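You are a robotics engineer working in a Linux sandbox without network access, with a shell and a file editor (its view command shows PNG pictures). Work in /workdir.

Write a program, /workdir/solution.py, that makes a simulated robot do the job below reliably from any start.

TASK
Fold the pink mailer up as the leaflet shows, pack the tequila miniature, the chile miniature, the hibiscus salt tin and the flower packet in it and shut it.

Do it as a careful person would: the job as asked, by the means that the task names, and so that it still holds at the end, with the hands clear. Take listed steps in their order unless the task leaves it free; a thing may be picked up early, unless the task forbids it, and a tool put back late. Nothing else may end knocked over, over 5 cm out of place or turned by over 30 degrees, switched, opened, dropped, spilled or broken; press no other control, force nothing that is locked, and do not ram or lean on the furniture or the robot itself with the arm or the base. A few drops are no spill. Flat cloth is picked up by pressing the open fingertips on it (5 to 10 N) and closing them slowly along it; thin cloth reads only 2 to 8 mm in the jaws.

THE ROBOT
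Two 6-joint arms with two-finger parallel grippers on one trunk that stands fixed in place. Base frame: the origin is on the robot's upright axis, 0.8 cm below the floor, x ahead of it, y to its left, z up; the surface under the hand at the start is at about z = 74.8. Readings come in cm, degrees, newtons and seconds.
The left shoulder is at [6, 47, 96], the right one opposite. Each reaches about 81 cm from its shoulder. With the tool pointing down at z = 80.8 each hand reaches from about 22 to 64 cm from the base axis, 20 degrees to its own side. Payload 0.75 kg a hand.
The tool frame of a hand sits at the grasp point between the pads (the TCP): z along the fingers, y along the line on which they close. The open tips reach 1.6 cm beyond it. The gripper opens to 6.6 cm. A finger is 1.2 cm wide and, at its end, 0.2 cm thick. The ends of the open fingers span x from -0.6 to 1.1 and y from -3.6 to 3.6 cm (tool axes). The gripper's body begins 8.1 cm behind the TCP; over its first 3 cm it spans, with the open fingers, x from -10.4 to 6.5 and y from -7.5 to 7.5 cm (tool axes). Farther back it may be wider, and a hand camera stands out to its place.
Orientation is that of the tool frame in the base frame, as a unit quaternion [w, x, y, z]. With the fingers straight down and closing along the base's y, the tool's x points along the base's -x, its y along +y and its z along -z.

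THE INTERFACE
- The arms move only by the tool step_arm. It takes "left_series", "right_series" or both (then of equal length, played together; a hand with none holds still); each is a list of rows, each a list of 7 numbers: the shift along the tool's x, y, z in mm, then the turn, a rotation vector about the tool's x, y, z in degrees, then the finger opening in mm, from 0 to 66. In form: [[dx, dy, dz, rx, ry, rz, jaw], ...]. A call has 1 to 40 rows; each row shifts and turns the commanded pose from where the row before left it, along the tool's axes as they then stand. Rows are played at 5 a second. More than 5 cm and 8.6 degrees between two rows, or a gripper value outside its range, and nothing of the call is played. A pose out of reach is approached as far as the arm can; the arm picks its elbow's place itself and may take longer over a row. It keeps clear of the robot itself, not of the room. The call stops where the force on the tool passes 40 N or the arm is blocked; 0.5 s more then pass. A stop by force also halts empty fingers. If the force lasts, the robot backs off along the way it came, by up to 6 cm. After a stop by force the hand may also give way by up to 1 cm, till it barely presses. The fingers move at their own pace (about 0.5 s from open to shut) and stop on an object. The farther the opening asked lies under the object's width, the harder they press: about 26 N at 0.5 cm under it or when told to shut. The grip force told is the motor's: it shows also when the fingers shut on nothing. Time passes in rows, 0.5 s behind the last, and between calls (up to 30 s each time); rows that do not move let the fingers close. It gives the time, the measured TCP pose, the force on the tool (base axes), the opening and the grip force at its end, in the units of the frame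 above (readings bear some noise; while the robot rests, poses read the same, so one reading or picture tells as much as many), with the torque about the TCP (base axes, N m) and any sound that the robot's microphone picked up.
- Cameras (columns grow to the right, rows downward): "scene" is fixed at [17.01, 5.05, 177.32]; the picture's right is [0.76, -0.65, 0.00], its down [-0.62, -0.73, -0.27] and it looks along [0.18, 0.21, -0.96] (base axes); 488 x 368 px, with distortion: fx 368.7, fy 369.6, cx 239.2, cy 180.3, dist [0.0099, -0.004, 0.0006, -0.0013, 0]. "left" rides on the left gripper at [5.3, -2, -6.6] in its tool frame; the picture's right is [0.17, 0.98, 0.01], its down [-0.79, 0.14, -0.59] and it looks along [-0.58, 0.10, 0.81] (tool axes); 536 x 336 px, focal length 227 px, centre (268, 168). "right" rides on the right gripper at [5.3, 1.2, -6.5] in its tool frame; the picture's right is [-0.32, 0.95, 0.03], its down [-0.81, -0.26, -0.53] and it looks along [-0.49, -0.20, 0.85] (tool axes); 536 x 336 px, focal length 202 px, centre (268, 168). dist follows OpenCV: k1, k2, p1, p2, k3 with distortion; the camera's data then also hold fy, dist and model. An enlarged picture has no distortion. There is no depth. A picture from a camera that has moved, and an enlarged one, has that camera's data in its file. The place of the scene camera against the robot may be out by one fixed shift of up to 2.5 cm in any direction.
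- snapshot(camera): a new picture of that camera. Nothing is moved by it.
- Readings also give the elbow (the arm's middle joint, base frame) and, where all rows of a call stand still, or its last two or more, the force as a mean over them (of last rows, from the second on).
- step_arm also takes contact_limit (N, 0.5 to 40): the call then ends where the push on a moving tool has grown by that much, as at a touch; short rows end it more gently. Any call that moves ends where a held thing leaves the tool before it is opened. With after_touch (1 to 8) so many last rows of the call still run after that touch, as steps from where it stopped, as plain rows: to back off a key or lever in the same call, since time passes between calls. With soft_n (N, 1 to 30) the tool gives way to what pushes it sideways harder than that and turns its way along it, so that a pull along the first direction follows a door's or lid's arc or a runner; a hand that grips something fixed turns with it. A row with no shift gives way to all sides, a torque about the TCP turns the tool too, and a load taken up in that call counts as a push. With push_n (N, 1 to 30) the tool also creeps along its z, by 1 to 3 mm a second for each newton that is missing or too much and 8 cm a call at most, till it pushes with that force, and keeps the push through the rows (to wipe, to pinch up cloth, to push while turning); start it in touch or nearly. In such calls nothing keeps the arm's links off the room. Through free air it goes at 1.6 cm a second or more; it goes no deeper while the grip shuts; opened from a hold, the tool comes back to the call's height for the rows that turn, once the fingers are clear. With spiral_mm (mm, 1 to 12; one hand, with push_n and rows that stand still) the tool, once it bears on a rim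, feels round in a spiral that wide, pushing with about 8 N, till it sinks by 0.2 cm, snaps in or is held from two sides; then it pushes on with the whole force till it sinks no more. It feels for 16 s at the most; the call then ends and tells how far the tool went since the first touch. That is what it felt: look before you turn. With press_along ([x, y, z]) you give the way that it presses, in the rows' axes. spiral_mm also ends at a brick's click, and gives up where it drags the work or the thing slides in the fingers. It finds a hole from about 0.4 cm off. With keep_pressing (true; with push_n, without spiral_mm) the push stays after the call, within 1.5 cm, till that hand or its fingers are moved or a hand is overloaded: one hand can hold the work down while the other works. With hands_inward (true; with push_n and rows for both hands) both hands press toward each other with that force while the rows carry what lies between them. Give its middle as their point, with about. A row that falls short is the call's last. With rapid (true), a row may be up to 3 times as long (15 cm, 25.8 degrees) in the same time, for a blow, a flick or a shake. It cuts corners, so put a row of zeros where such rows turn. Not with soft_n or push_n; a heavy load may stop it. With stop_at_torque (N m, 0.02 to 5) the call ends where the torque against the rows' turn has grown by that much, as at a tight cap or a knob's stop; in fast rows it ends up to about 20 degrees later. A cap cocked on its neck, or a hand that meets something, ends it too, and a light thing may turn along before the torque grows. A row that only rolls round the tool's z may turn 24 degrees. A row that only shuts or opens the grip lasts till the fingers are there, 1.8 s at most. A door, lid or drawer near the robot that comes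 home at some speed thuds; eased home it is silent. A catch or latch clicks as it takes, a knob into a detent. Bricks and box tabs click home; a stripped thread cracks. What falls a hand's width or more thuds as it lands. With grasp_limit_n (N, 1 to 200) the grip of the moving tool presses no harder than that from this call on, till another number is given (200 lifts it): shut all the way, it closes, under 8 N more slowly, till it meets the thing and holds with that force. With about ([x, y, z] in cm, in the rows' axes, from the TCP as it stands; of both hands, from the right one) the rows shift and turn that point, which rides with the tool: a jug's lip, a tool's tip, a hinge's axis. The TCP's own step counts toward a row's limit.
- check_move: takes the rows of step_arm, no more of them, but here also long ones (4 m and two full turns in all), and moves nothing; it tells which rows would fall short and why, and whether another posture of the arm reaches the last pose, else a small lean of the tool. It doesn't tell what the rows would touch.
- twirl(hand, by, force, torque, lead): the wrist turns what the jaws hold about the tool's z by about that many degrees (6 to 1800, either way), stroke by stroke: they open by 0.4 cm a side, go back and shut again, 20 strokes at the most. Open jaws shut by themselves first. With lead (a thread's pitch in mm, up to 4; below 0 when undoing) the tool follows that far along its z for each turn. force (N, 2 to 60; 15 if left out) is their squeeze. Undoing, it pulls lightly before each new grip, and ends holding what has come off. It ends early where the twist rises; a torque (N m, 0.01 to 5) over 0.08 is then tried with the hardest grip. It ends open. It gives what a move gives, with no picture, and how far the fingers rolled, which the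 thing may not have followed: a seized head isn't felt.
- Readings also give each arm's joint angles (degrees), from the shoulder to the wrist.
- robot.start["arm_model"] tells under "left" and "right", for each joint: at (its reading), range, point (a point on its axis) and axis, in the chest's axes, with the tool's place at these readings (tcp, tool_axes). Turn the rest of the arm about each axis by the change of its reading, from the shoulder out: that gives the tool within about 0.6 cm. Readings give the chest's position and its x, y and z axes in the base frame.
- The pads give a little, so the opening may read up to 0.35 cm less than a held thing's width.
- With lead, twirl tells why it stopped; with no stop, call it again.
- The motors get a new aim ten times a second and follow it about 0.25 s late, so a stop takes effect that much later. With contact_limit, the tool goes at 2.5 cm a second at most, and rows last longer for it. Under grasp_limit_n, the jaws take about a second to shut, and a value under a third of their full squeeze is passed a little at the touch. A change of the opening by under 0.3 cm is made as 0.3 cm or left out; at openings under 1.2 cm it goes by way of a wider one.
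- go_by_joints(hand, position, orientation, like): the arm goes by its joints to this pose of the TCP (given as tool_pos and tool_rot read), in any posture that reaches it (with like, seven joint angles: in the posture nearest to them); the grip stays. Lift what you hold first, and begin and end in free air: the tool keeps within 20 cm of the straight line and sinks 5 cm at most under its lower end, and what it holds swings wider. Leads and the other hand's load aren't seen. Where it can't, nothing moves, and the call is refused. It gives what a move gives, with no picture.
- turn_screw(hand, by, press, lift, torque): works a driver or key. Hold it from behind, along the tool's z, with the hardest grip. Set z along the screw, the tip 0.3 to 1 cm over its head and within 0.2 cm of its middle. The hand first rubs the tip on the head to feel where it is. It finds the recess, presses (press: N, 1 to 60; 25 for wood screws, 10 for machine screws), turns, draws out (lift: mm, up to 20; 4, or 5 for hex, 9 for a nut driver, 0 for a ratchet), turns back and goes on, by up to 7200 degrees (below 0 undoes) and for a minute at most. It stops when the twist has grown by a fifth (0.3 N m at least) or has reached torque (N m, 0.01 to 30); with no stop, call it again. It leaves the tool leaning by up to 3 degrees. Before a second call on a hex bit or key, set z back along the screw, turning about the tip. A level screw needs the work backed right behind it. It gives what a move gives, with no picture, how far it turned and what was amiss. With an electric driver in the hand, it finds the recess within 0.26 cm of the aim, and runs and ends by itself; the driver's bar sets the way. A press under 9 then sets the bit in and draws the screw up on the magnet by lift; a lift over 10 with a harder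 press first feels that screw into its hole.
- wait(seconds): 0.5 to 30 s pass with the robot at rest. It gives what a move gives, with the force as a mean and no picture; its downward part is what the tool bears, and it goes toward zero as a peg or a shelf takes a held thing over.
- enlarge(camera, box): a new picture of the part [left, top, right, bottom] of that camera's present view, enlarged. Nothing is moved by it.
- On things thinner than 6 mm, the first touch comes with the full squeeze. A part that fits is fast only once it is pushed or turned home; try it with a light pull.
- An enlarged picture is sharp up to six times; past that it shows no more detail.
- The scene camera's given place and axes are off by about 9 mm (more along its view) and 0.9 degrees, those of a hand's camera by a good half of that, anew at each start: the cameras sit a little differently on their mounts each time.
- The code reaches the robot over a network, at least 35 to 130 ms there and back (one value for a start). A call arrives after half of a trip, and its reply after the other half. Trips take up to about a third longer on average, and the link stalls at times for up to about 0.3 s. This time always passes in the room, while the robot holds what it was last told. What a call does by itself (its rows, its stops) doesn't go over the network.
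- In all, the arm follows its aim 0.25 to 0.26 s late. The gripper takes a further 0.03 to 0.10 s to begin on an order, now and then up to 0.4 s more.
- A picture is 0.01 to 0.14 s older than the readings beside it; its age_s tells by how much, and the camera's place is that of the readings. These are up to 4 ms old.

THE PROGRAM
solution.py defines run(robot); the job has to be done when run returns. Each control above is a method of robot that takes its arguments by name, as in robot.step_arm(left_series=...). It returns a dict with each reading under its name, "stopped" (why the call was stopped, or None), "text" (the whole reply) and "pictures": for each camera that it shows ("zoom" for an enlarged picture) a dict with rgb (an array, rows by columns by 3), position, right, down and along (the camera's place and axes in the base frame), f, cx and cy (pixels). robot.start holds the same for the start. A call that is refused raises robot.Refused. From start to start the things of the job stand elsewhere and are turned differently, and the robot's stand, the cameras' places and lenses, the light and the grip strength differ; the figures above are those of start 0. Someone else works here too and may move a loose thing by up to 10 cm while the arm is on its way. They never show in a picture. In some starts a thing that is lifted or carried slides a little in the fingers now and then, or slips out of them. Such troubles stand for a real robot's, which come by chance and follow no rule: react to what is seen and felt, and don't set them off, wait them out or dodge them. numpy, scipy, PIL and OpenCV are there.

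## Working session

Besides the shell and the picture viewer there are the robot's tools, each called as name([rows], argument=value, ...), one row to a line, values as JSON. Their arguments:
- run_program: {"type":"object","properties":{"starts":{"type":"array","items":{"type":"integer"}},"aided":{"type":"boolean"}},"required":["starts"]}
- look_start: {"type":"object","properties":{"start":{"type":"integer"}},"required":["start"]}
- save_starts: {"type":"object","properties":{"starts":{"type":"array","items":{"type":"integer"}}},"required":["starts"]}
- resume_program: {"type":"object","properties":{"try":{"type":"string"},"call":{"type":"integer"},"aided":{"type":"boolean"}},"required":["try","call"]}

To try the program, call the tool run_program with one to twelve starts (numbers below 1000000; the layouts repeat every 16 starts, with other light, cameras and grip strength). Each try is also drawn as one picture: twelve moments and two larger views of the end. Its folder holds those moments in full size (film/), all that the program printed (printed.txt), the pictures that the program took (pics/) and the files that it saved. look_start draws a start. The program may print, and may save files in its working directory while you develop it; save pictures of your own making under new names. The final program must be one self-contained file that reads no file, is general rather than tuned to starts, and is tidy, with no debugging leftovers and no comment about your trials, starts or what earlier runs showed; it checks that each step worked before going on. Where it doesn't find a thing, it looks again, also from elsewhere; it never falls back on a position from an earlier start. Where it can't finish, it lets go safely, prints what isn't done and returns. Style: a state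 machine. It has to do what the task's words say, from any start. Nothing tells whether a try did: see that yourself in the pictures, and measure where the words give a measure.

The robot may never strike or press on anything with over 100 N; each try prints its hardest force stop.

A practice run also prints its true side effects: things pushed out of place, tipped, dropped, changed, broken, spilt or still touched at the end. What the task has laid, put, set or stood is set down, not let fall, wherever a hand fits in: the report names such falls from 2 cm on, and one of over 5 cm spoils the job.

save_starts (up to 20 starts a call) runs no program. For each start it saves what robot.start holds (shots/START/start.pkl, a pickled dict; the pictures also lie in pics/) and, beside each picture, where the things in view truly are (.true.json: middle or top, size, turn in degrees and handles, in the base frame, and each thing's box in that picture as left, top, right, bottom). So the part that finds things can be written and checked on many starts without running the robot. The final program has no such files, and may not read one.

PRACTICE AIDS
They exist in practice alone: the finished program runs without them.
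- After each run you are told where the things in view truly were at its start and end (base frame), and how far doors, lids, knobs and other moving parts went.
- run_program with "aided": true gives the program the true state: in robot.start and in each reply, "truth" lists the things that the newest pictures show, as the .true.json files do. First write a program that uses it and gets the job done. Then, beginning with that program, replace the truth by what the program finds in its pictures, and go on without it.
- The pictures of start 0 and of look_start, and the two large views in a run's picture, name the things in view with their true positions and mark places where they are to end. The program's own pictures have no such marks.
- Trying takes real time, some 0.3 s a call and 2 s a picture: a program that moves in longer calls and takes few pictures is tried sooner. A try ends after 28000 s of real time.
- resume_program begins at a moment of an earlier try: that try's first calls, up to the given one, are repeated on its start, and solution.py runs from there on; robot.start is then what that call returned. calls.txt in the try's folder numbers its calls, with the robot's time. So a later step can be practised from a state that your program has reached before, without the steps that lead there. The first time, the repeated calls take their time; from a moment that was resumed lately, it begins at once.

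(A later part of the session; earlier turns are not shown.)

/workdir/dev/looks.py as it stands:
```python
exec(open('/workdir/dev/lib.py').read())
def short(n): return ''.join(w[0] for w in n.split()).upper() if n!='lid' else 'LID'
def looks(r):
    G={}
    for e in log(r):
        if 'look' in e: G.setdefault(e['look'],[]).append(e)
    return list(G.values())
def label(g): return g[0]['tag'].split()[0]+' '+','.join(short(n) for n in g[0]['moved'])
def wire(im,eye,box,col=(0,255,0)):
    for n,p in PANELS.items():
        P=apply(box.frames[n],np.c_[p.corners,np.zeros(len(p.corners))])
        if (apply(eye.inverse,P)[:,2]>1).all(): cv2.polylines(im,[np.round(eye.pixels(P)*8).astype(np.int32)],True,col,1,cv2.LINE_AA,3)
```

```bash
cd /workdir && cat src/42_sight.py src/44_porter.py
```

```text
# ---------------------------------------------------------------- looking

class Sight(Hands):
    """Takes pictures and keeps the mailer, the room and the items up to date."""

    def figure(self, arm=None, q=None):
        """Balls that fill both arms as they stand, or with one of them at q."""
        balls = [a.balls(q, 0) if a is arm else a.balls(a.q + a.offset, a.opening) for a in self.arms]
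        return [np.concatenate(part) for part in zip(*balls)]

    def scene_picture(self, points):
        whole = self.robot.start['pictures']['scene']
        at = pixels(whole, apply(inv(self.scene_fix @ camera_pose(whole)), points[:, None] + 4 * np.vstack([np.eye(3), -np.eye(3)])))
        box = np.clip([at.min((0, 1)), at.max((0, 1))], 0, whole['rgb'].shape[1::-1])
        return self.robot.enlarge(camera='scene', box=[int(v) for v in box.ravel()])['pictures']['zoom']

    def scene_view(self, points):
        picture = self.scene_picture(points)
        return View(picture, self.scene_fix @ camera_pose(picture), *self.figure(), self.tone['scene'])

    def hand_view(self, arm):
        picture = self.picture(arm.hand)
        return View(picture, arm.camera(picture), *self.figure(), self.tone[arm.hand])

    def study_blank(self, arm):
        """Fit the flat blank in varied pictures by a hand's camera, and learn the arm's friction on the way."""
        blank, fits, lags = self.box.place, [], []
        for q in viewpoints(arm, self.robot.start['pictures'][arm.hand], blank, 9, lambda q: self.clearance(arm, q, 6.6) > 3):
            rows = self.route(arm, q, arm.jaw)
            before = rows[-4][0] if len(rows) > 3 else arm.goal
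            self.play({arm: rows})
            lags.append((np.sign(q - before) * (abs(q - before) > 0.4), arm.goal - arm.offset + arm.bias + arm.lead * arm.play - arm.q))
            picture = self.picture(arm.hand)
            camera = arm.camera(picture)
            guesses = (blank, search_blank(picture, camera, blank[2, 3], blank))
            T, agree, information = max((fit_blank(picture, inv(camera) @ guess) for guess in guesses), key=lambda fit: fit[1])
            if agree >= 60:
                fits.append((arm, arm.q, picture, T, information))
        for j in range(6):
            rows = np.array([(abs(way[j]), way[j], abs(way[j]) * lag[j]) for way, lag in lags] + [(1, 0, arm.bias[j]), (0, 2, 2 * arm.play[j])])
            arm.bias[j], play = np.linalg.lstsq(rows[:, :2], rows[:, 2], rcond=None)[0]
            arm.play[j] = max(0.1, play)
        self.park(arm)
        if len(fits) < 5:
            raise Trouble('the %s camera does not find the mailer' % arm.hand)
        self.tone[arm.hand] = table_tone([fit[2:4] for fit in fits])
        return fits

    def outlooks(self, arm):
        """Postures well clear of everything, each with the eye that the hand's camera has there."""
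        for _ in range(160):
            p = self.rng.uniform((25, 14, 15) if arm is self.left else (25, -18, 15), (50, 48, 25) if arm is self.left else (50, 8, 25)) + self.table * Z
            T = pose(p, pointing(*self.rng.uniform((-50, 58, -165), (50, 100, 165)) + heading(p - arm.shoulder) * X))
            q = arm.solve(T)
            if q is not None and q[4] > 20 and q[2] > 25 and self.clearance(arm, q, 0) > 3:
                yield q, Eye(self.robot.start['pictures'][arm.hand], T @ arm.mount, *self.figure(arm, q))

    def look_over(self, arm, points, count):
        """Views by a hand's camera that show the points from above."""
        options = [(q, eye.worth(points)) for q, eye in self.outlooks(arm)]
        need, chosen, views = np.full(len(points), 0.55), [], []
        for _ in range(min(count, len(options))):
            q, worth = max(options, key=lambda option: np.minimum(option[1], need).sum())
            need = np.maximum(need - worth, 0.1 * need)
            chosen.append(q)
        for q in sorted(chosen, key=lambda q: q[5] * np.sign(-arm.goal[5])):
            self.play({arm: self.route(arm, q, 0)})
            views.append(self.hand_view(arm))
        self.park(arm)
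        return views

    def look_round(self):
        """Views of all the table beside the mailer."""
        points = lattice(np.arange(19, 68, 2.5), np.arange(-26, 62, 2.5), self.table + Item.HEIGHT).reshape(-1, 3)
        points = points[self.box.distances(points).min(0) > 2]
        views = [self.scene_view(points * [1.2, 1.1, 1])]
        for arm in self.arms:
            views += self.look_over(arm, points[arm.side * (points[:, 1] - 14) < 0], 4)
        return views

    def vacant(self, points, items):
        """Which points of the table these items may lie on."""
        free = (self.room.distances(points + 3 * Z) > 1) & (self.room.inland(points) > -1) & (self.box.distances(points + Z).min(0) > 0.5)
        return np.all([free] + [other.distances(points) > 1.3 for other in self.items if other.loose and other not in items], 0)

    def locate(self, views=()):
        """Find the items whose places are not known."""
        lost = [item for item in self.items if item.place is None]
        for attempt in range(3 if lost else 0):
            views = list(views) + (self.look_round() if attempt or not views else [])
            found = find_items(lost, views, flat_pose(42, 18, self.table, 0), (26, 46), self.box, lambda points: self.vacant(points, lost))
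            note('locate', [(item.name[:3], round(float(f[0]), 2), f[1][:2, 3].round(1)) for item, f in zip(lost, found)])
            if min(likeness for likeness, _ in found) > 0.66 - 0.08 * attempt:
                for item, (_, item.place) in zip(lost, found):
                    item.loose = True
                return
        if lost:
            raise Trouble('not found: the ' + ', the '.join(item.name for item in lost))

    def confirm(self, arm, item, distance, reach=9):
        """Measure the item again by the hand's camera, and make sure that it has not moved."""
        def likely(points):
            return self.vacant(points, [item]) * (1 - 0.02 * norm(points - before[:3, 3], axis=1))

        before = item.place
        (likeness, item.place), = find_items([item], [self.hand_view(arm)], before, (reach, reach), self.box, likely)
        if abs(yaw_between(before, item.place)) > 90:
            item.place = item.place @ flat_pose(0, 0, 0, 180)
        note('  confirm', item.name[:3], float(likeness), untwist(inv(before) @ item.place)[[0, 1, 5]])
        if likeness < 0.45:
            item.place, item.loose = None, False
        if likeness < 0.45 or not close(before, item.place, distance, 20):
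            raise Trouble('the %s is not where it was' % item.name)


# ---------------------------------------------------------------- carrying the items

PACKING_ROLL = -110    # of either wrist, over the box
PACKING_LEANS = [(12, 0), (7, 0), (12, 6), (12, -6)]
ALL_LEANS = [(lean, cant) for lean in (12, 0, -12, 22, -22, 32, -32) for cant in (0, 8, -8)]
STEPS = vec(1.5, 1.5, 1.8, 15)    # the grid (x, y, height, turn) on which a way for an item is sought
MOVES = np.array([(x, y, 0, turn) for x, y, turn in itertools.product((-1, 0, 1), repeat=3)] + [(0, 0, 1, 0), (0, 0, -1, 0)])


def lookout(G):
    """Where a hand stops to look before it goes down to G."""
    return shifted(G, 3 * Z) @ pose((1.5, 0, -5))


class Porter(Sight):
    """Picks the items up and sets them down."""

    def arm_for(self, item):
        return self.left if item.place[1, 3] > 5 else self.right

    def leeway(self, arm, q, jaw, item):
        """How much room the arm has, the item aside; what is low and well known counts as four times as far."""
        gaps = self.gaps(arm, q, jaw)
        gaps.pop(item.name, None)
        gaps['table'] = gaps['table'][2 * len(FINGER):]
        gaps['mailer'][2 * len(FINGER):] /= 4
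        return min(3, *(gap.min() * (1 if name in ('room', 'own arm', 'hand') else 4) for name, gap in gaps.items()))

    def reaches(self, arm, G, jaw, item):
        """The arm's leeway at G and on its way down to it, less if the wrist is wound the wrong way; -9 out of reach."""
        q, room = arm.solve(lookout(G)), 3
        if q is None:
            return -9
        for T in (lookout(G), shifted(G, 5 * Z), shifted(G, 2.5 * Z), G):
            q, miss = arm.chain.ik(T, q)
            if miss > 0.05 or q[4] < 15 or q[2] < 20 or abs(q[5]) > 160:
                return -9
            room = min(room, self.leeway(arm, q, jaw, item))
        return room * (1 - abs(q[5] - PACKING_ROLL) / 600)

    def best_grasp(self, arm, item, place, leans):
        return max(((self.reaches(arm, place @ G, 6.6, item) * (1 - 0.04 * i), G) for i, lean in enumerate(leans) for G in item.grasps(*lean)),
                   key=lambda option: option[0])

    def room_to_pack(self, item, place):
        """The leeway for taking the item from there once the box stands open at its spot."""
        now, self.box = self.box, Mailer(self.pack_spot, OPEN_BOX)
        room = self.best_grasp(self.arm_for(item), item, place, PACKING_LEANS[:1])[0]
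        self.box = now
        return room

    def space(self, item, place):
        """How far the item would be from everything else."""
        points = apply(place, item.outline + 0.3 * Z)
        return min(self.room.distances(points).min(), 3 * self.box.distances(points).min(),
                   *(other.distances(points).min() for other in self.items if other.loose and other is not item))

    def take_up(self, arm, item, G):
        """Grasp the item at G in its frame; gives the grasp as it came out."""
        self.travel(arm, lookout(item.place @ G), 6.6)
        self.confirm(arm, item, 2.5)
        self.move(arm, shifted(item.place @ G, 2.6 * Z))
        self.settle(arm)
        self.confirm(arm, item, 0.9)
        self.move(arm, shifted(item.place @ G, 2.3 * Z), item.place @ G, step=0.8)
        self.grip(arm, 0, grasp_limit_n=item.squeeze)
        note('  grasp', item.name, arm.opening)
        if abs(arm.opening - item.width + 0.1) > 0.55:
            raise Trouble('the %s is not between the fingers' % item.name)
        self.confirm(arm, item, 1.5, reach=2)
        return inv(item.place) @ arm.tip

    def ferry(self, arm, item, G, end, then):
        """Rows that carry the held item to just above end, as low as the way allows, and on through more poses."""
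        def room(q):
            return min(self.leeway(arm, q, item.width, item), self.space(item, arm.chain.fk(q) @ inv(G)), (q[4] - 12) / 3)

        def place(node):
            return end @ flat_pose(*(node * STEPS + [0, 0, 1, 0]))

        def offer(cost, node, q, way):
            left = norm([*node[:2], wrap(node[3], 360 / STEPS[3])])
            cost += tolls.get(node, 0)
            heapq.heappush(queue, (cost + 1.5 * left, next(order), cost, node in tolls, node, q, way, left))

        least = min(0.1, room(arm.goal) - 0.3)
        queue, order, tolls, passed = [], itertools.count(), {}, set()
        offer(0, tuple(np.round(np.r_[(inv(end) @ item.place)[:2, 3], 0, yaw_between(end, item.place)] / STEPS)), arm.goal, [])
        while queue and len(tolls) < 9000:
            _, _, cost, paid, node, q, way, left = heapq.heappop(queue)
            if node not in tolls:
                q, miss = arm.chain.ik(place(node) @ G, q)
                spare = room(q) - 20 * miss
                tolls[node] = 6 * max(0, 2 - spare) ** 2
                if spare < least and way:
                    passed.add(node)
            if not paid:
                offer(cost, node, q, way)
            elif node not in passed:
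                passed.add(node)
                if left == 0:
                    way = np.array([*way, node])
                    poses = [shifted(item.place, Z)] + [place(node) for node in (way[1:] + way[:-1]) / 2]
                    return arm.line([T @ G for T in then], step=1.2, after=arm.line([T @ G for T in poses], step=2.2, turn=8))
                for step in MOVES:
                    near = tuple(node + step)
                    if near not in passed and near[2] in (0, 1):
                        offer(cost + norm(step) + near[2], near, q, way + [node])
        raise Trouble('there is no clear way for the ' + item.name)

    def set_down(self, arm, item, G, rows, end, jaw):
        """Carry the item by the rows, which end above end, and lower it there."""
        item.place, item.loose, self.load = None, False, arm
        self.play({arm: rows})
        self.settle(arm)
        self.move(arm, shifted(end @ G, -0.1 * Z), step=0.3)
        note('  down', arm.opening, untwist(inv(end) @ arm.tip @ inv(G)))
        if self.dropped():
            raise Trouble('the %s has slipped out' % item.name)
        item.place, self.load = end, None
        self.grip(arm, jaw, grasp_limit_n=200)

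    def unload(self, arm):
        """Bring an item whose carrying was cut short down to the table, if it is still held."""
        self.load = None
        x, y, z = self.tip_of(arm)
        if arm.opening > 0.8 and not (self.box.holds(arm.aim) and z < 5 and self.box.angles['front wall'] > 45):
            clear = shifted(arm.aim, self.box.place[:3, 0] * arm.side * max(0, 17 - x) * (z > 5))
            self.move(arm, clear, shifted(clear, (0.3 - z) * Z), step=0.6)

    def free_spot(self, arm, item, G, busy):
        """The nearest pose for the item that is off the busy points and easy to take it from."""
        points = lattice(np.arange(22, 60, 1.5), np.arange(-26, 58, 1.5), self.table).reshape(-1, 3)
        points = points[(self.room.distances(points) > 3.5) & (self.room.inland(points) > 3) & (norm(points - arm.shoulder, axis=1) < 68)]
        points = [p for p in sorted(points, key=lambda p: norm(p - item.place[:3, 3])) if norm(busy - p, axis=1).min() > 3.6]
        for margin, ease in ((3, 1.8), (2.3, 0.9), (1.6, 0.6)):
            for p in points:
                for turn in (0, 30, -30, 60, -60, 90, -90):
                    place = pose(p, rot(Z * turn) @ item.place[:3, :3])
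                    if (min(item.distances(busy, place).min(), self.space(item, place)) > margin and self.reaches(arm, place @ G, 6.6, item) > 0.6
                            and self.room_to_pack(item, place) > ease):
                        return place
        raise Trouble('there is no free spot for the ' + item.name)

    def set_aside(self, item, busy):
        arm = self.arm_for(item)
        self.park(self.other(arm))
        room, G = self.best_grasp(arm, item, item.place, ALL_LEANS)
        note('aside', item.name, untwist(item.place)[[0, 1, 5]], room)
        if room < 0.3:
            return self.rake(arm, item)
        end = self.free_spot(arm, item, G, busy)
        note('  to', untwist(end)[[0, 1, 5]])
        G = self.take_up(arm, item, G)
        self.set_down(arm, item, G, self.ferry(arm, item, G, end, [shifted(end, 0.8 * Z)]), end, 6.6)
        item.loose = True
        self.move(arm, shifted(arm.aim, 5 * Z))
        self.confirm(arm, item, 2)

    def rake(self, arm, item):
        """Draw an item that cannot be grasped into the open, with the fingertips pressed on its top."""
        presses = [pose(item.HEIGHT * Z - 0.7 * X, pointing(azimuth, elevation, roll))
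                   for elevation in (80, 68, 56) for azimuth in range(0, 360, 45) for roll in (0, 180)]
        G = max(presses, key=lambda G: self.reaches(arm, item.place @ G, 2, item))
        ends = [shifted(item.place, 5 * vec(cos(a), sin(a), 0)) for a in range(0, 360, 30)]
        end = max(ends, key=lambda T: min(self.space(item, T), self.room.inland(T[:3, 3]), self.reaches(arm, T @ G, 2, item))
                  + self.best_grasp(arm, item, T, ALL_LEANS[:3])[0])
        note('  rake', self.reaches(arm, item.place @ G, 2, item), end[:2, 3])
        if self.reaches(arm, item.place @ G, 2, item) < 0:
            raise Trouble('the %s is out of reach' % item.name)
        self.travel(arm, lookout(item.place @ G), 6.6)
        self.confirm(arm, item, 2.5)
        self.move(arm, shifted(item.place @ G, Z), jaw=2)
        self.settle(arm)
        self.move(arm, item.place @ G, step=0.3, push=-3 * Z)
        self.move(arm, end @ G, step=0.5, push=-4 * Z)
        item.place = end
        self.let_go(arm)
        self.move(arm, lookout(end @ G), jaw=6.6)
        self.confirm(arm, item, 2.5)
```

```bash
cd /workdir && cat src/40_hands.py src/25_mailer.py src/31_view.py
```

```text
# ---------------------------------------------------------------- moving about the mailer

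class Hands(Body):
    """Moves in the mailer's frame.

    A key is (x, y, z, azimuth, elevation, roll, opening) and maybe a force to push with.
    It is written for the right hand and mirrored for the left."""

    def other(self, arm):
        return self.left if arm is self.right else self.right

    def gaps(self, arm, q, jaw):
        """The room between each ball of the arm and each kind of obstacle."""
        centres, radii = arm.balls(q, jaw)
        other = self.other(arm)
        theirs, their_radii = other.balls(other.goal, other.jaw)
        gaps = {'hand': (norm(centres[:, None] - theirs, axis=2) - their_radii).min(1),
                'own arm': np.r_[(norm(centres[:-LIMBS, None] - arm.stem(q), axis=2) - STEM).min(1), np.full(LIMBS, 99)],
                'mailer': self.box.distances(centres).min(0), 'table': centres[:, 2] - self.table}
        gaps['room'] = self.room.distances(centres)
        for item in self.items:
            if item.loose:
                gaps[item.name] = item.distances(centres)
        return {name: gap - radii for name, gap in gaps.items()}

    def clearance(self, arm, q, jaw):
        return min(gap.min() for gap in self.gaps(arm, q, jaw).values())

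    def ease(self, arm, T):
        """How far the arm would be from the room and the other arm with its tip at T; -9 out of reach."""
        q = arm.solve(T)
        gaps = {} if q is None else self.gaps(arm, q, 4)
        return min(gaps['room'].min(), gaps['hand'].min(), q[2] / 5, q[4] / 5) if gaps else -9

    def route(self, arm, q, jaw):
        """Rows to the joint angles q that keep clear of everything known."""
        ends = (arm.goal, q)
        spare = [min(2.5, self.clearance(arm, end, jaw)) - 0.3 for end in ends]

        def length(way):
            return abs(np.diff(way, axis=0) * [1.2, 1.2, 1, 0.5, 0.5, 0.4]).max(1)

        def lack(way):
            marks = np.r_[0, np.cumsum(length(way) + 1e-6)]
            worst = 0
            for s in np.arange(1, marks[-1], 2.0):
                at = vec(*(np.interp(s, marks, joint) for joint in np.transpose(way)))
                wanted = min(2.5, spare[0] + 0.1 * s, spare[1] + 0.1 * (marks[-1] - s))
                worst = max(worst, wanted - self.clearance(arm, at, jaw), 0.03 * (min(12, abs(q[4]), abs(arm.goal[4])) - abs(at[4])))
                if worst > best[0]:
                    break
            return worst

        def exits(end):
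            T = arm.chain.fk(end)
            home = unit((arm.shoulder - T[:3, 3]) * [1, 1, 0])
            tries = [arm.chain.ik(shifted(T, by), end) for by in (5 * Z, -6 * T[:3, 2], 12 * Z, -14 * T[:3, 2], 8 * Z + 10 * home, 22 * Z + 5 * home)]
            return [[]] + [[at] for at, miss in tries if miss < 1]

        middles = [[], [REST[arm.hand]], [np.r_[REST[arm.hand][:5], (arm.goal[5] + q[5]) / 2]],
                   [np.r_[REST[arm.hand][:5], arm.goal[5]], np.r_[REST[arm.hand][:5], q[5]]]]
        outs, ins = exits(arm.goal), exits(q)
        best = (np.inf, None)
        for way in sorted(([arm.goal] + a + m + b + [q] for a in outs for m in middles for b in ins), key=lambda way: length(way).sum()):
            best = min(best, (lack(way), way), key=lambda pair: pair[0])
            if best[0] == 0:
                break
        if best[0] > 2:
            raise Trouble('the %s hand finds no clear way' % arm.hand)
        rows = []
        for at in best[1][1:]:
            rows = arm.swing(at, jaw, rows)
        return rows + rows[-1:]

    def travel(self, arm, T, jaw=None):
        q = arm.solve(T)
        if q is None:
            raise Trouble('the %s hand cannot reach %s' % (arm.hand, np.round(T[:3, 3], 1)))
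        self.play({arm: self.route(arm, q, arm.jaw if jaw is None else jaw)})

    def park(self, *arms):
        for arm in arms or self.arms:
            if not arm.parked:
                self.play({arm: self.route(arm, np.r_[REST[arm.hand][:5], arm.goal[5]], arm.jaw)})

    def place_of(self, arm, key, finger=0):
        """The tip pose of a key; finger -1 or 1 puts the tip of that finger (by the tool's y) on its point."""
        x, y, z, azimuth, elevation, roll, jaw = key[:7]
        R = pointing(90 + arm.side * (azimuth - 90), elevation, arm.side * roll)
        return self.box.place @ pose((arm.side * x, y, z), R) @ pose(-Y * arm.side * finger * (jaw / 2 + 0.2))

    def tip_of(self, arm, finger=0):
        """Where a fingertip is, in the axes of the keys."""
        return apply(inv(self.box.place) @ arm.tip, Y * arm.side * finger * (arm.opening / 2 + 0.2)) * [arm.side, 1, 1]

    def go(self, arm, key, finger=0):
        self.travel(arm, self.place_of(arm, key, finger), key[6])

    def rows(self, arm, keys, finger=0, step=1.0):
        keys = np.array([(*key, 0, 0, 0)[:10] for key in keys], float)
        axes = self.box.place[:3, :3] * [arm.side, 1, 1]
        rows = arm.line([self.place_of(arm, keys[0], finger)], keys[0, 6], step, push=axes @ keys[0, 7:])
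        for a, b in zip(keys, keys[1:]):
            count = max(1, math.ceil(max(norm(b[:3] - a[:3]) / step, abs(b[3:6] - a[3:6]).max() / 6, abs(b[6] - a[6]) / 0.7)))
            for key in np.linspace(a, b, count + 1)[1:]:
                rows = arm.line([self.place_of(arm, key, finger)], key[6], 3 * step, 8, rows, axes @ key[7:])
        return rows

    def trace(self, arm, *keys, finger=0, step=1.0, **options):
        """Lead a fingertip through keys."""
        self.play({arm: self.rows(arm, keys, finger, step)}, **options)

    def hold(self, arm, x, y, attitude, force=17, jaw=6.0, brace=0):
        """Press the flat card onto the table with both fingertips, braced against a push from its front."""
        self.go(arm, (x, y, 2, *attitude, jaw))
        self.trace(arm, (x, y, 0.5, *attitude, jaw))
        self.settle(arm)
        pushes = [(0, -2), (0, -4), (0, -4), (0, -4), (0, -force / 2), (0, -force), (-brace, -force)]
        self.trace(arm, *[(x, y, 0.1, *attitude, jaw, 0, *push) for push in pushes], step=0.2)
        arm.stay()

    def let_go(self, arm, up=2.0):
        self.relax(arm)
        self.move(arm, shifted(arm.aim, up * Z))

    def pinch(self, arm, T, jaw):
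        """Take card between the fingers, coming along them."""
        self.travel(arm, T @ pose(-5 * Z), jaw)
        self.move(arm, T)
        self.settle(arm)
        self.grip(arm, 0)
        note('  pinch', arm.opening)
        if not 0.08 < arm.opening < 1.3:
            raise Trouble('the %s hand has missed the card' % arm.hand)

    def anchor(self, arm, key, jaw=3):
        """Take a wall and press the mailer onto the table by it."""
        self.pinch(arm, self.place_of(arm, key), jaw)
        self.move(arm, arm.aim, push=-8 * Z)
        arm.stay()

    def unpinch(self, arm, jaw=3, back=5):
        self.relax(arm)
        self.grip(arm, jaw, grasp_limit_n=200)
        self.move(arm, arm.aim @ pose(-back * Z))

    def on_panel(self, arm, name, angles, point, z, x):
        """A tip pose that rides with a panel, given on the flat blank by its point and its z and x axes."""
        mirror = vec(arm.side, 1, 1)
        z, x = mirror * z, mirror * x
        return self.box.bent(angles).frames[name] @ pose(mirror * point, np.c_[x, np.cross(z, x), z])

    def scoop(self, arm, crease, length, attitude, jaw=0, angle=55, force=8):
        """Bend up a flat panel by pushing on its cut edge with a fingertip, first on the table and then along its arc."""
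        azimuth, finger = attitude[0], -np.sign(attitude[2]) * (jaw > 0)
        way = vec(cos(azimuth), sin(azimuth), 0)
        edge = vec(*crease, 0) - length * way

        def key(inward, z, push=0, press=0, lean=0):
            return (*(edge + inward * way + z * Z), *(attitude - lean * Y), jaw, *(push * way - press * Z))

        def arc(a):
            push = np.interp(a, (10, 30), (force, min(force, 11)))
            return key(length * (1 - cos(a)), length * sin(a) - CARD, push * cos(a), push * sin(a), max(0, a - 15) / 3)

        def tip():
            p = self.tip_of(arm, finger) - edge
            return vec(p @ way, p[2])

        self.go(arm, key(-0.6, 2), finger)
        inward = -0.55
        for _ in range(3):
            self.trace(arm, key(inward, 0.4), finger=finger)
            self.settle(arm)
            for depth in (-0.3, -0.45, -0.6):
                self.trace(arm, key(inward, depth), finger=finger, step=0.2)
                note('  land', tip())
                if tip()[1] < -0.1 or tip()[0] > -0.25:
                    break
            if tip()[0] < -0.25:
                break
            inward -= tip()[0] + 0.6
        for ease in (0, 0.1, 0.2, 0.3):
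            self.trace(arm, key(0, depth + ease, 5 + 8 * ease, 2), finger=finger)
            note('  edge', tip())
            if tip()[0] > -0.15:
                break
        self.trace(arm, key(0, depth, 5, 7), finger=finger)
        note('  seat', tip())
        rise = [arc(a) for a in np.linspace(0, angle, 10)[1:]]
        self.trace(arm, key(0, depth, force, 4), *rise, finger=finger, step=length / 36)
        note('  up', tip(), norm(tip() - [length, 0]) - length)
        self.trace(arm, rise[-1][:7], key(0, length * sin(angle) - 1, lean=6), key(-1.5, 3), finger=finger)


def behind(crease, azimuth, length, radius, angle, face=0, lift=0.3):
    """Where a fingertip is that pushes a panel, creased on the table, toward azimuth.

    Up to the slope of the finger's face the panel's edge rests on that face; from there on the tip touches."""
    way, steep = vec(cos(azimuth), sin(azimuth), 0), max(angle, face)

    def out(a):
        return sin(a) * Z - cos(a) * way

    return vec(*crease, -CARD / 2) + length * out(angle) - (length - radius) * out(steep) + lift * out(steep - 90)


def offset(key, *by):
    return np.r_[np.add(key[:3], by), key[3:]]


# ---------------------------------------------------------------- the mailer
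# Mailer frame: origin on the middle of the floor's upper face, x to the right wall, y to the lid, z up.

CARD = 0.3


class Panel:
    """A flat part of the blank, creased to its parent at `crease` cm along `way` from the floor's middle."""

    def __init__(self, parent, way, crease, corners):
        self.parent, self.way = parent, way
        self.pivot, self.axis = crease * way - CARD / 2 * Z, np.cross(way, Z)
        self.corners = np.array(corners, float)
        if cv2.contourArea(self.corners.astype(np.float32), oriented=True) < 0:
            self.corners = self.corners[::-1]
        hull = cv2.convexHull(self.corners.astype(np.float32))[:, 0].astype(float)
        sides = np.roll(hull, -1, 0) - hull
        self.normals = sides[:, ::-1] * [1, -1] / norm(sides, axis=1)[:, None]
        self.limits = (self.normals * hull).sum(1)
        self.solid = np.array([(*corner, z) for z in (0, -CARD) for corner in hull])

    def fold(self, angle):
        R = rot(self.axis * angle)
        return pose(self.pivot - R @ self.pivot, R)

    def beside(self, points):
        """How far outside the panel's outline points lie; below 0 inside it."""
        return (points[..., :2] @ self.normals.T - self.limits).max(-1)


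def cut_blank():
    def across(half):
        return half + [(-x, y) for x, y in half[::-1] if x]

    def along(half):
        return half + [(x, -y) for x, y in half[::-1]]

    panels = {
        'floor': Panel(None, X, 0, across([(9.87, -5.9), (9.87, 5.9)])),
        'front wall': Panel('floor', -Y, 5.9, across([(0, -10.97), (0.55, -11.12), (0.97, -11.55), (1.12, -12.08), (9.6, -12.08), (9.6, -5.9)])),
        'back wall': Panel('floor', Y, 5.9, across([(9.6, 5.9), (9.6, 12.1)])),
        'lid': Panel('back wall', Y, 11.98, across([(8.8, 11.98), (8.8, 23.55)])),
        'tuck flap': Panel('lid', Y, 23.46, across([(8.33, 23.46), (8.33, 27), (8.15, 27.9), (7.6, 28.6), (7.1, 28.95), (6.2, 29.2)]))}
    ear = np.array([(9.5, 6.3), (14.72, 6.3), (15.1, 6.7), (15.1, 10.3), (12.58, 11.72), (9.5, 11.9)])
    wing = [(8.7, 12.43), (9.65, 12.58), (10.3, 12.87), (11.38, 13.63), (12.3, 14.62), (13.22, 15.92), (14.02, 17.27), (14.02, 21.15), (8.7, 23.1)]
    inner = along([(22.7, 1.95), (23, 2.2), (23, 4.08), (22.7, 4.32), (22.7, 5.37), (16.62, 5.66)])
    for hand, side in zip(HANDS, (-1, 1)):
        for name, parent, crease, corners in (
                ('front ear', 'front wall', 9.5, ear * [1, -1]), ('back ear', 'back wall', 9.5, ear), ('lid wing', 'lid', 8.7, wing),
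                ('outer wall', 'floor', 9.87, along([(16.05, 6.1), (9.87, 6.1)])),
                ('wall top', hand + ' outer wall', 15.93, along([(16.7, 5.67), (15.93, 5.67)])),
                ('inner wall', hand + ' wall top', 16.62, inner)):
            panels[hand + ' ' + name] = Panel(parent, side * X, crease, np.array(corners) * [side, 1])
    return panels


PANELS = cut_blank()
OPEN_BOX = {name: 90 for name in PANELS if 'wall' in name or 'ear' in name}


class Mailer:
    """Where the mailer lies and how far each crease is bent."""

    def __init__(self, place, angles=None):
        self.place = place
        self.angles = {**dict.fromkeys(PANELS, 0.0), **(angles or {})}
        self.frames = {None: place}
        for name, panel in PANELS.items():
            self.frames[name] = self.frames[panel.parent] @ panel.fold(self.angles[name])
        del self.frames[None]
        self.inverses = inv(np.array(list(self.frames.values())))

    @property
    def state(self):
        """x, y, turn and the angle of each crease."""
        return np.r_[self.place[:2, 3], heading(self.place[:3, 0]), list(self.angles.values())[1:]]

    def posed(self, state):
        return Mailer(flat_pose(*state[:2], self.place[2, 3], state[2]), dict(zip(PANELS, (0, *state[3:]))))

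    def moved(self, place):
        return Mailer(place, self.angles)

    def bent(self, angles):
        return Mailer(self.place, {**self.angles, **angles})

    def point(self, name, x, y, z=0):
        """Where a point of the flat blank has come to with its panel, in the mailer's frame."""
        return apply(inv(self.place) @ self.frames[name], (x, y, z))

    def corners(self):
        return np.vstack([apply(self.frames[name], panel.solid) for name, panel in PANELS.items()])

    def holds(self, place):
        return (abs((inv(self.place) @ place)[:2, 3]) < (9, 5.7)).all()

    def local(self, points):
        """The points in each panel's own flat frame."""
        return points @ self.inverses[:, :3, :3].transpose(0, 2, 1) + self.inverses[:, None, :3, 3]

    def distances(self, points):
        """From each panel to each point."""
        local = self.local(points)
        beside = np.array([panel.beside(p) for panel, p in zip(PANELS.values(), local)])
        return np.hypot(np.maximum(beside, 0), np.maximum(abs(local[..., 2] + CARD / 2) - CARD / 2, 0))


# ---------------------------------------------------------------- pictures

CARD_REDNESS = 0.55


def tones(rgb):
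    """Brightness, redness and blueness, as logarithms."""
    return np.log(rgb + 5) @ np.array([[0.13, 1, 0], [0.14, -1, -1], [0.13, 0, 1]], np.float32)


def table_tone(pictures_and_poses):
    """A camera's tone of the table round the flat blank."""
    ring = []
    for picture, T in pictures_and_poses:
        inner, outer = (sample(smooth(picture), pixels(picture, apply(T, RIM + by * RIM_NORMALS))[None])[0] for by in (-0.7, 1.2))
        ring += list(tones(outer)[((tones(inner) - tones(outer))[:, 1] > 0.42) & (outer.min(1) > 20)])
    return np.median(ring, 0)


class Eye:
    """A camera at its true pose, with balls that fill the robot as it then stands."""

    def __init__(self, picture, camera, centres, radii):
        self.picture, self.origin, self.inverse = picture, camera[:3, 3], inv(camera)
        self.size = vec(*picture['rgb'].shape[1::-1])
        apart = norm(centres - self.origin, axis=1) > radii + 1.3
        self.centres, self.radii = centres[apart] - self.origin, radii[apart]

    def pixels(self, points):
        return pixels(self.picture, apply(self.inverse, points))

    def shows(self, points):
        """Which of the points lie in the picture and not behind the robot."""
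        at = self.pixels(points)
        shown = ((at > 3) & (at < self.size - 4)).all(-1) & (apply(self.inverse, points)[..., 2] > 1.5)
        rays = points[shown] - self.origin
        depth = norm(rays, axis=1)
        along = ((rays / depth[:, None]) @ self.centres.T).astype(np.float32)
        grazing = np.sqrt((self.centres ** 2).sum(1) - (1.1 * self.radii + 0.1) ** 2)
        crossings = np.sort((np.array(Room.TRUNK)[:, None] - self.origin) / (rays + 1e-9), 0)
        enter, leave = crossings[0].max(1), crossings[1].min(1)
        shown[shown] = ~((along > grazing) & (along < depth[:, None] + self.radii)).any(1) & ~((enter < leave) & (leave > 0) & (enter < 1))
        return shown

    def worth(self, points):
        """How well level things at these points are seen, from 0 to 1."""
        rays = points - self.origin
        return self.shows(points) * (rays[..., 2] / norm(rays, axis=-1)) ** 4

    def shadow(self, box, shrink=1, names=PANELS):
        """The pixels that the mailer covers."""
        mask = np.zeros(np.ceil(self.size[::-1] / shrink).astype(int), np.uint8)
        for name in names:
            corners = apply(self.inverse @ box.frames[name], PANELS[name].solid)
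            ahead = corners[:, 2] > 1
            if not ahead.all():
                a, b = corners[ahead][:, None], corners[~ahead][None]
                corners = np.vstack([corners[ahead], (a + (b - a) * ((a[..., 2:] - 1) / (a - b)[..., 2:])).reshape(-1, 3)])
            if len(corners):
                at = (pixels(self.picture, corners) + 0.5) / shrink - 0.5
                cv2.fillConvexPoly(mask, cv2.convexHull(np.round(at * 8).astype(np.int32)), 1, shift=3)
        return mask


class View(Eye):
    """What an eye saw, in tones against the table's."""

    def __init__(self, picture, camera, centres, radii, table):
        super().__init__(picture, camera, centres, radii)
        self.image = smooth(picture)
        self.tones = tones(self.image) - table
        self.neutral = math.exp(table[1] + 0.25)

    def focus(self, box):
        """Mark the pixels in which the robot does not hide the mailer, and those of them that are surely pink or surely table."""
        self.distance = norm(self.origin - box.place[:3, 3]) + 5
        u, v = (np.arange(1.5, size, 4) - self.picture[centre] for size, centre in zip(self.size, ('cx', 'cy')))
        rays = lattice(u, v, self.picture['f']).transpose(1, 0, 2)
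        shown = self.shows(apply(inv(self.inverse), rays * self.distance / norm(rays, axis=2)[..., None]))
        self.clear = cv2.resize(shown.astype(np.uint8), self.size.astype(int))
        bright, red, _ = cv2.split(self.tones.astype(np.float32))
        self.signs = self.clear * (ramp(red, 0.42, 0.5) * ramp(bright, -0.4, -0.25) - ramp(red, 0.15, 0.08))

    def cover(self, box):
        """How much pink the mailer covers, less how much table, in square centimetres."""
        return (self.shadow(box) * self.signs).sum() * (self.distance / self.picture['f']) ** 2
```

```bash
cd /workdir && cat dev/hooks.py dev/trk.py; cat dry.py | head -80
```

```text
# ---- development only
import pickle, os, time, traceback, glob
np.set_printoptions(precision=2,suppress=True,linewidth=220)
_OUT=None; LOG=[]; DRY=False
def note(*a):
    global _OUT
    if _OUT is None: _OUT=open('out.txt','w')
    print(*[round(x,2) if isinstance(x,float) else x for x in a],file=_OUT,flush=True)
class Spy:
    def __init__(s,robot): s.r=robot; s.start=robot.start; s.Refused=robot.Refused; s.n=0; s.truth={}; s.fresh={}; s.clock=0; s.tag=''; s.job=None; s.eat(robot.start)
    def eat(s,r):
        s.clock=r.get('clock',s.clock); s.fresh={t['name'].replace('pink mailer ',''):t for t in r.get('truth') or []}; s.truth.update(s.fresh)
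    def __getattr__(s,name):
        def call(**k):
            s.n+=1; r=getattr(s.r,name)(**k); s.eat(r)
            for l in r['text'].split('\n'):
                if ('reach' in l or not l.startswith(('left','right','clock','chest','stops so','hardest'))) and name not in('snapshot','enlarge','check_move') : note('   >>',s.n,l)
            for c,p in (r.get('pictures') or {}).items():
                j=s.job; cam=k.get('camera',c)
                LOG.append(dict(tag=f'{s.tag} #{s.n}',cam=cam,pic=p,truth=dict(s.fresh),box=(j.box.place,dict(j.box.angles)) if hasattr(j,'box') else None,fix=getattr(j,'scene_fix',None),
                   arms={a.hand:dict(q=a.q+a.offset,tip=a.tip,opening=a.opening,camera=a.camera(p) if a.hand==cam else None) for a in j.arms}))
            return r
        return call
def short(n): return ''.join(w[0] for w in n.split()).upper() if n!='lid' else 'LID'
def angles(j): return ' '.join(f"{short(n)}={t['now']:.0f}" for n,t in sorted(j.robot.fresh.items()) if 'now' in t and abs(t['now'])>=1)
def state(j,tag=''):
    B=inv(j.box.place); t=j.robot.fresh.get('pink mailer')
    note(f'[{j.robot.n} {j.robot.clock:.0f}s] {tag}:',*[f"{a.hand[0]} {apply(B,a.tip[:3,3]).round(1)} e{(B[:3,:3]@(a.tip[:3,3]-a.aim[:3,3])).round(1)}" for a in j.arms if abs(a.goal-REST[a.hand]).max()>8],'|',angles(j),'|',*((t['centre'],t['yaw'],t['tilt']) if t else ()))
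def peek(j,tag,cams=('scene',),at=(0,3,4),half=25):
    old=j.robot.tag; j.robot.tag=tag; fresh={}
    for c in cams:
        if c=='scene':
            sc=j.robot.start['pictures']['scene']; C=inv(j.scene_fix@camera_pose(sc)); p=apply(C@j.box.place,at); u=pixels(sc,p); w=half*sc['f']/p[2]
            j.robot.enlarge(camera='scene',box=[int(v) for v in np.clip([u[0]-w,u[1]-w*.75,u[0]+w,u[1]+w*.75],0,[488,368,488,368])])
        else: j.robot.snapshot(camera=c)
        fresh.update(j.robot.fresh)
    j.robot.fresh=fresh; state(j,tag); j.robot.tag=old
def keep(j,name):
    d=dict(j.__dict__); r=d.pop('robot'); arms=[dict(a.__dict__,chain=None) for a in d.pop('arms')]; d['load']=None; d['worker']=getattr(d.get('worker'),'hand','right'); d.pop('left'); d.pop('right'); d['box']=(j.box.place,j.box.angles); d['items']=[i.__dict__ for i in j.items]; d['room']=j.room.__dict__
    pickle.dump((d,arms,r.start,name),open(f'ck_{r.n}.pkl','wb')); note(f'=== {name} at call {r.n}, {r.clock:.0f}s, cpu {time.process_time():.0f}')
def old_room(d):
    i=3 if len(d['low'])==4 else 2
    return Room(d['turn'],d['near'],d['right'],d['left'],(heading(d['axes'][i][:,0]),d['low'][i,0],d['high'][i,0]))
def restore(robot,path):
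    d,arms,start,name=pickle.load(open(path,'rb')); now=robot.start; robot.start=start; robot.n=int(path.split('_')[-1][:-4])
    j=Job(robot); j.__dict__.update(d); j.box=Mailer(*j.box) if isinstance(j.box,tuple) else Mailer(j.box)
    j.room=old_room(d['room']); j.items=things()
    for i,s in zip(j.items,d['items']): i.__dict__.update(s)
    for a,s in zip(j.arms,arms):
        s.pop('chain'); a.__dict__.update(s)
        if 'duty' not in s and a.push[2]<-5: a.stay()
    j.worker=getattr(j,d.get('worker','right'))
    if name!='explore': j.choose_spots()
    return j,name
def run(robot):
    robot=Spy(robot)
    try:
        j,name=restore(robot,RESUME) if RESUME else (Job(robot),'calibrate')
        robot.job=j; experiment(j,name)
    except Exception: note(traceback.format_exc())
    finally:
        for e in LOG: e['pic']=dict(e['pic'])
        pickle.dump(LOG,open('log.pkl','wb')); pickle.dump(MOT,open('mot.pkl','wb'))
PIV={'front wall':(0,-5.9),'back wall':(0,5.9),'left outer wall':(-9.87,0),'right outer wall':(9.87,0)}
FLAT={'left wall top':(-15.93,0),'right wall top':(15.93,0),'left inner wall':(-16.62,0),'right inner wall':(16.62,0)}
def true_box(T):
    m=T['pink mailer']; P=[((0,0),m['centre'])]+[(p,T[n]['pivot']) for n,p in PIV.items() if n in T]
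    P+=[(p,T[n]['pivot']) for n,p in FLAT.items() if n in T and T[n]['pivot'][2]<m['centre'][2]+.6]
    ax=[(n,heading(T[n]['axis'])) for n in T if 'axis' in T[n] and (n in PIV or n in FLAT or n in('lid','tuck flap'))]
    def f(x):
        B=flat_pose(x[0],x[1],0,x[2])
        return np.r_[np.concatenate([(apply(B,(*a,0))-b)[:2] for a,b in P])/.03,(x[2]-m['yaw'])/.3,[wrap(x[2]-h,90)/.3 for n,h in ax[:1]]]
    x=least_squares(f,[*m['centre'][:2],m['yaw']]).x
    return flat_pose(x[0],x[1],0,x[2])
def see_truth(j,tag='see',cams=('scene',)):
    peek(j,tag,cams); T=true_box(j.robot.fresh)
    if not hasattr(j,'bridge'): j.bridge=j.box.place@inv(T)
    j.box=j.box.moved(j.bridge@T).bent({n:t['now'] for n,t in j.robot.fresh.items() if 'now' in t})
def closeup(j,arm,finger,tag,half=26):
    if DRY: return
    p=j.robot.start['pictures'][arm.hand]; u=pixels(p,apply(inv(arm.mount@twist(arm.mount_error)),Y*arm.side*finger*(arm.opening/2+.2)))
    j.robot.tag=tag; j.robot.enlarge(camera=arm.hand,box=[int(v) for v in (u[0]-half*1.4,u[1]-half,u[0]+half*1.4,u[1]+half)])

MOT=[]
_take=Body.take
def take(self,reply):
    q0=[a.q for a in self.arms]; _take(self,reply)
    MOT.append([dict(n=self.robot.n,q0=p,q=a.q,cmd=a.chain.ik(a.told@Chain.TIP,a.q)[0],goal=a.goal-a.offset,lead=a.lead,bias=a.bias,play=a.play,push=a.push,force=a.force,torque=reply[a.hand+'_torque']) for a,p in zip(self.arms,q0)])
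Body.take=take
exec(open('/workdir/dev/looks.py').read())
RUNS=runs_of(75)+['074_start16','074_start21','074_start8']
STALE=False; FALSE={}
def data(r):
    D=pickle.load(open(f'/workdir/v/looks_{r}.pkl','rb'))
    for a,b in zip(D,D[1:]): b['before']=a['true'][1]
    return D
def views_of(d): return [View(*v) for v in d['views']]
SIG=1.5; NAMED=8; SCAN=True; FIRM=.4
def solve(d,V=None):
    prior=Mailer(*d['prior']); s=d['slack']; A=prior.angles; moved=dict(d['moved'])
    L=d['label']; ears=[h+' front ear' for h in HANDS]
    if L=='front_wall FW' and moved['front wall']>140: moved.update({'front wall':143,**dict.fromkeys(ears,-5)})
    if L=='back_wall FW': moved.update({'front wall':86,**dict.fromkeys(ears,0)})
    if L=='tuck LID': prior=prior.bent({'lid':63,'tuck flap':4})
    if L in('steady BW','front_ear FW','wings LID,LLW,RLW','tuck LID'): moved={}
    if L.endswith('BE') and 'side' in L: moved={n:a for n,a in moved.items() if 'ear' not in n}
    if s==5: moved={n:A[n] for n in('front wall','back wall','lid')}
    moved.update(FALSE)
    if STALE: moved={n:d['before'][n] for n in moved}
    prior=prior.bent(moved)
    done=[h for h in HANDS if A[h+' inner wall']>75]
    firm=[n for n in OPEN_BOX if any(n.startswith(h) for h in done) or (done and n in('front wall','back wall'))]
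    lee=np.r_[.5*s**.5,.5*s**.5,1.5*s**.5,[FIRM if n in firm else NAMED if n in moved or s==5 else SIG for n in NAMES[1:]]]
    V=V or views_of(d); m,share,box=track_mailer(V,prior,lee,[n for n in moved if n not in firm and SCAN])
    if DEBUG is not None: fit_mailer(V,box,lee*.1,prior.state,lee)
    return box,share
def err(d,box):
    T=Mailer(*d['true']); e=box.state-T.state; e[:2]=T.place[:2,:2].T@e[:2]; e[2]=wrap(e[2]); return e
def fmt(e,t=2.5,sd=None): return f'{e[0]:+.2f} {e[1]:+.2f} {e[2]:+.1f} '+' '.join(f'{short(n)}{a:+.0f}' for i,(n,a) in enumerate(zip(NAMES[1:],e[3:])) if abs(a)>t)+f' ({sd:.2f})'
def show(d,V,box,tag=''):
    ims=[]
    for i,v in enumerate(V):
        im=bgr(v.picture); H,W=im.shape[:2]
        u=np.stack(np.meshgrid(np.arange(0,W,6),np.arange(0,H,6)),-1).reshape(-1,2); p=v.picture; dd=norm(v.origin-box.place[:3,3])
        P=apply(inv(v.inverse),np.c_[(u-[p['cx'],p['cy']])/p['f'],np.ones(len(u))]*dd); s=v.shows(P); im[u[~s,1],u[~s,0]]=(255,128,0)
        if i in DEBUG:
            for a,n,m,t,sh in zip(*DEBUG[i]):
                c=(0,0,255) if t<.4 else (0,255,255) if sh else (255,255,0)
                cv2.line(im,tuple(np.round(a*8).astype(int)),tuple(np.round((a+n*m*(t>.4))*8).astype(int)),c,2,cv2.LINE_8,3)
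        cv2.putText(im,tag*(i==0),(4,14),0,.45,(0,255,255),1); ims.append(im)
    return ims
#!/usr/bin/env python3
# dry run of solution.py from its checkpoint, no physics: prints clearances per call
import sys,types
src=open('/workdir/solution.py').read(); exec(src)
QUIET='-q' in sys.argv
def note(*a):
    if '-n' in sys.argv: print('   ',*a)
def peek(*a,**k): pass
see_truth=state=peek
def keep(j,name): print('==',name)
DRY=True
class R:
    Refused=KeyError
    start={}; n=0; clock=0; fresh={}; truth={}; tag=''
    def wait(s,**k): pass
    def snapshot(s,**k): pass
def part(i): return 'tip' if i<24 and i%6<2 else 'fing' if i<24 else 'rail' if i<34 else 'brkt' if i<37 else 'motor' if i<39 else 'cam' if i<41 else 'arm'
def play(self,plan,**o):
    f=sys._getframe(1); who=f.f_code.co_name
    while f.f_code.co_name in('trace','move','travel','go','grip','park'): f=f.f_back
    for arm,rows in plan.items():
        G=[self.gaps(arm,q,jw) for q,jw,_ in rows]; Q=np.array([r[0] for r in rows]); msg=[]
        for k in G[0]:
            g=np.array([x[k] for x in G])
            if k in('mailer','table') and who not in('travel','park'): g[:,[i for i in range(24) if i%6<(2 if k=='table' else 4)]]=9
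            r,i=np.unravel_index(g.argmin(),g.shape)
            if g[r,i]<(.3 if k=='table' else -.5 if part(i) in('fing','tip') else 1): msg.append(f'{k}:{part(i)} {g[r,i]:.1f}@{r}')
        if abs(Q[:,4]).min()<14: msg.append(f'q5 {abs(Q[:,4]).min():.0f}')
        if Q[:,2].min()<35: msg.append(f'elbow {Q[:,2].min():.0f}')
        R.clock+=.6+.2*len(rows)
        if msg or not QUIET: print(f'{f.f_code.co_name}:{f.f_lineno} {who} {arm.hand[0]} n={len(rows)}',Q[-1].round().astype(int),*msg)
        self.heard+='click'; arm.goal,arm.jaw,arm.push=rows[-1]; arm.q=arm.goal-arm.offset; arm.lim=o.get('grasp_limit_n',getattr(arm,'lim',200)); arm.opening=arm.jaw if arm.jaw>1.35 or f.f_code.co_name=='leave_slot' else .2 if arm.lim>99 else 4.3
Body.play=play; Body.wait=lambda s,t:0; Job.expect=Job.confirm=lambda *a,**k:0
j,name=restore(R(),RESUME); experiment(j,name); print('time',R.clock,'cpu',time.process_time())
```

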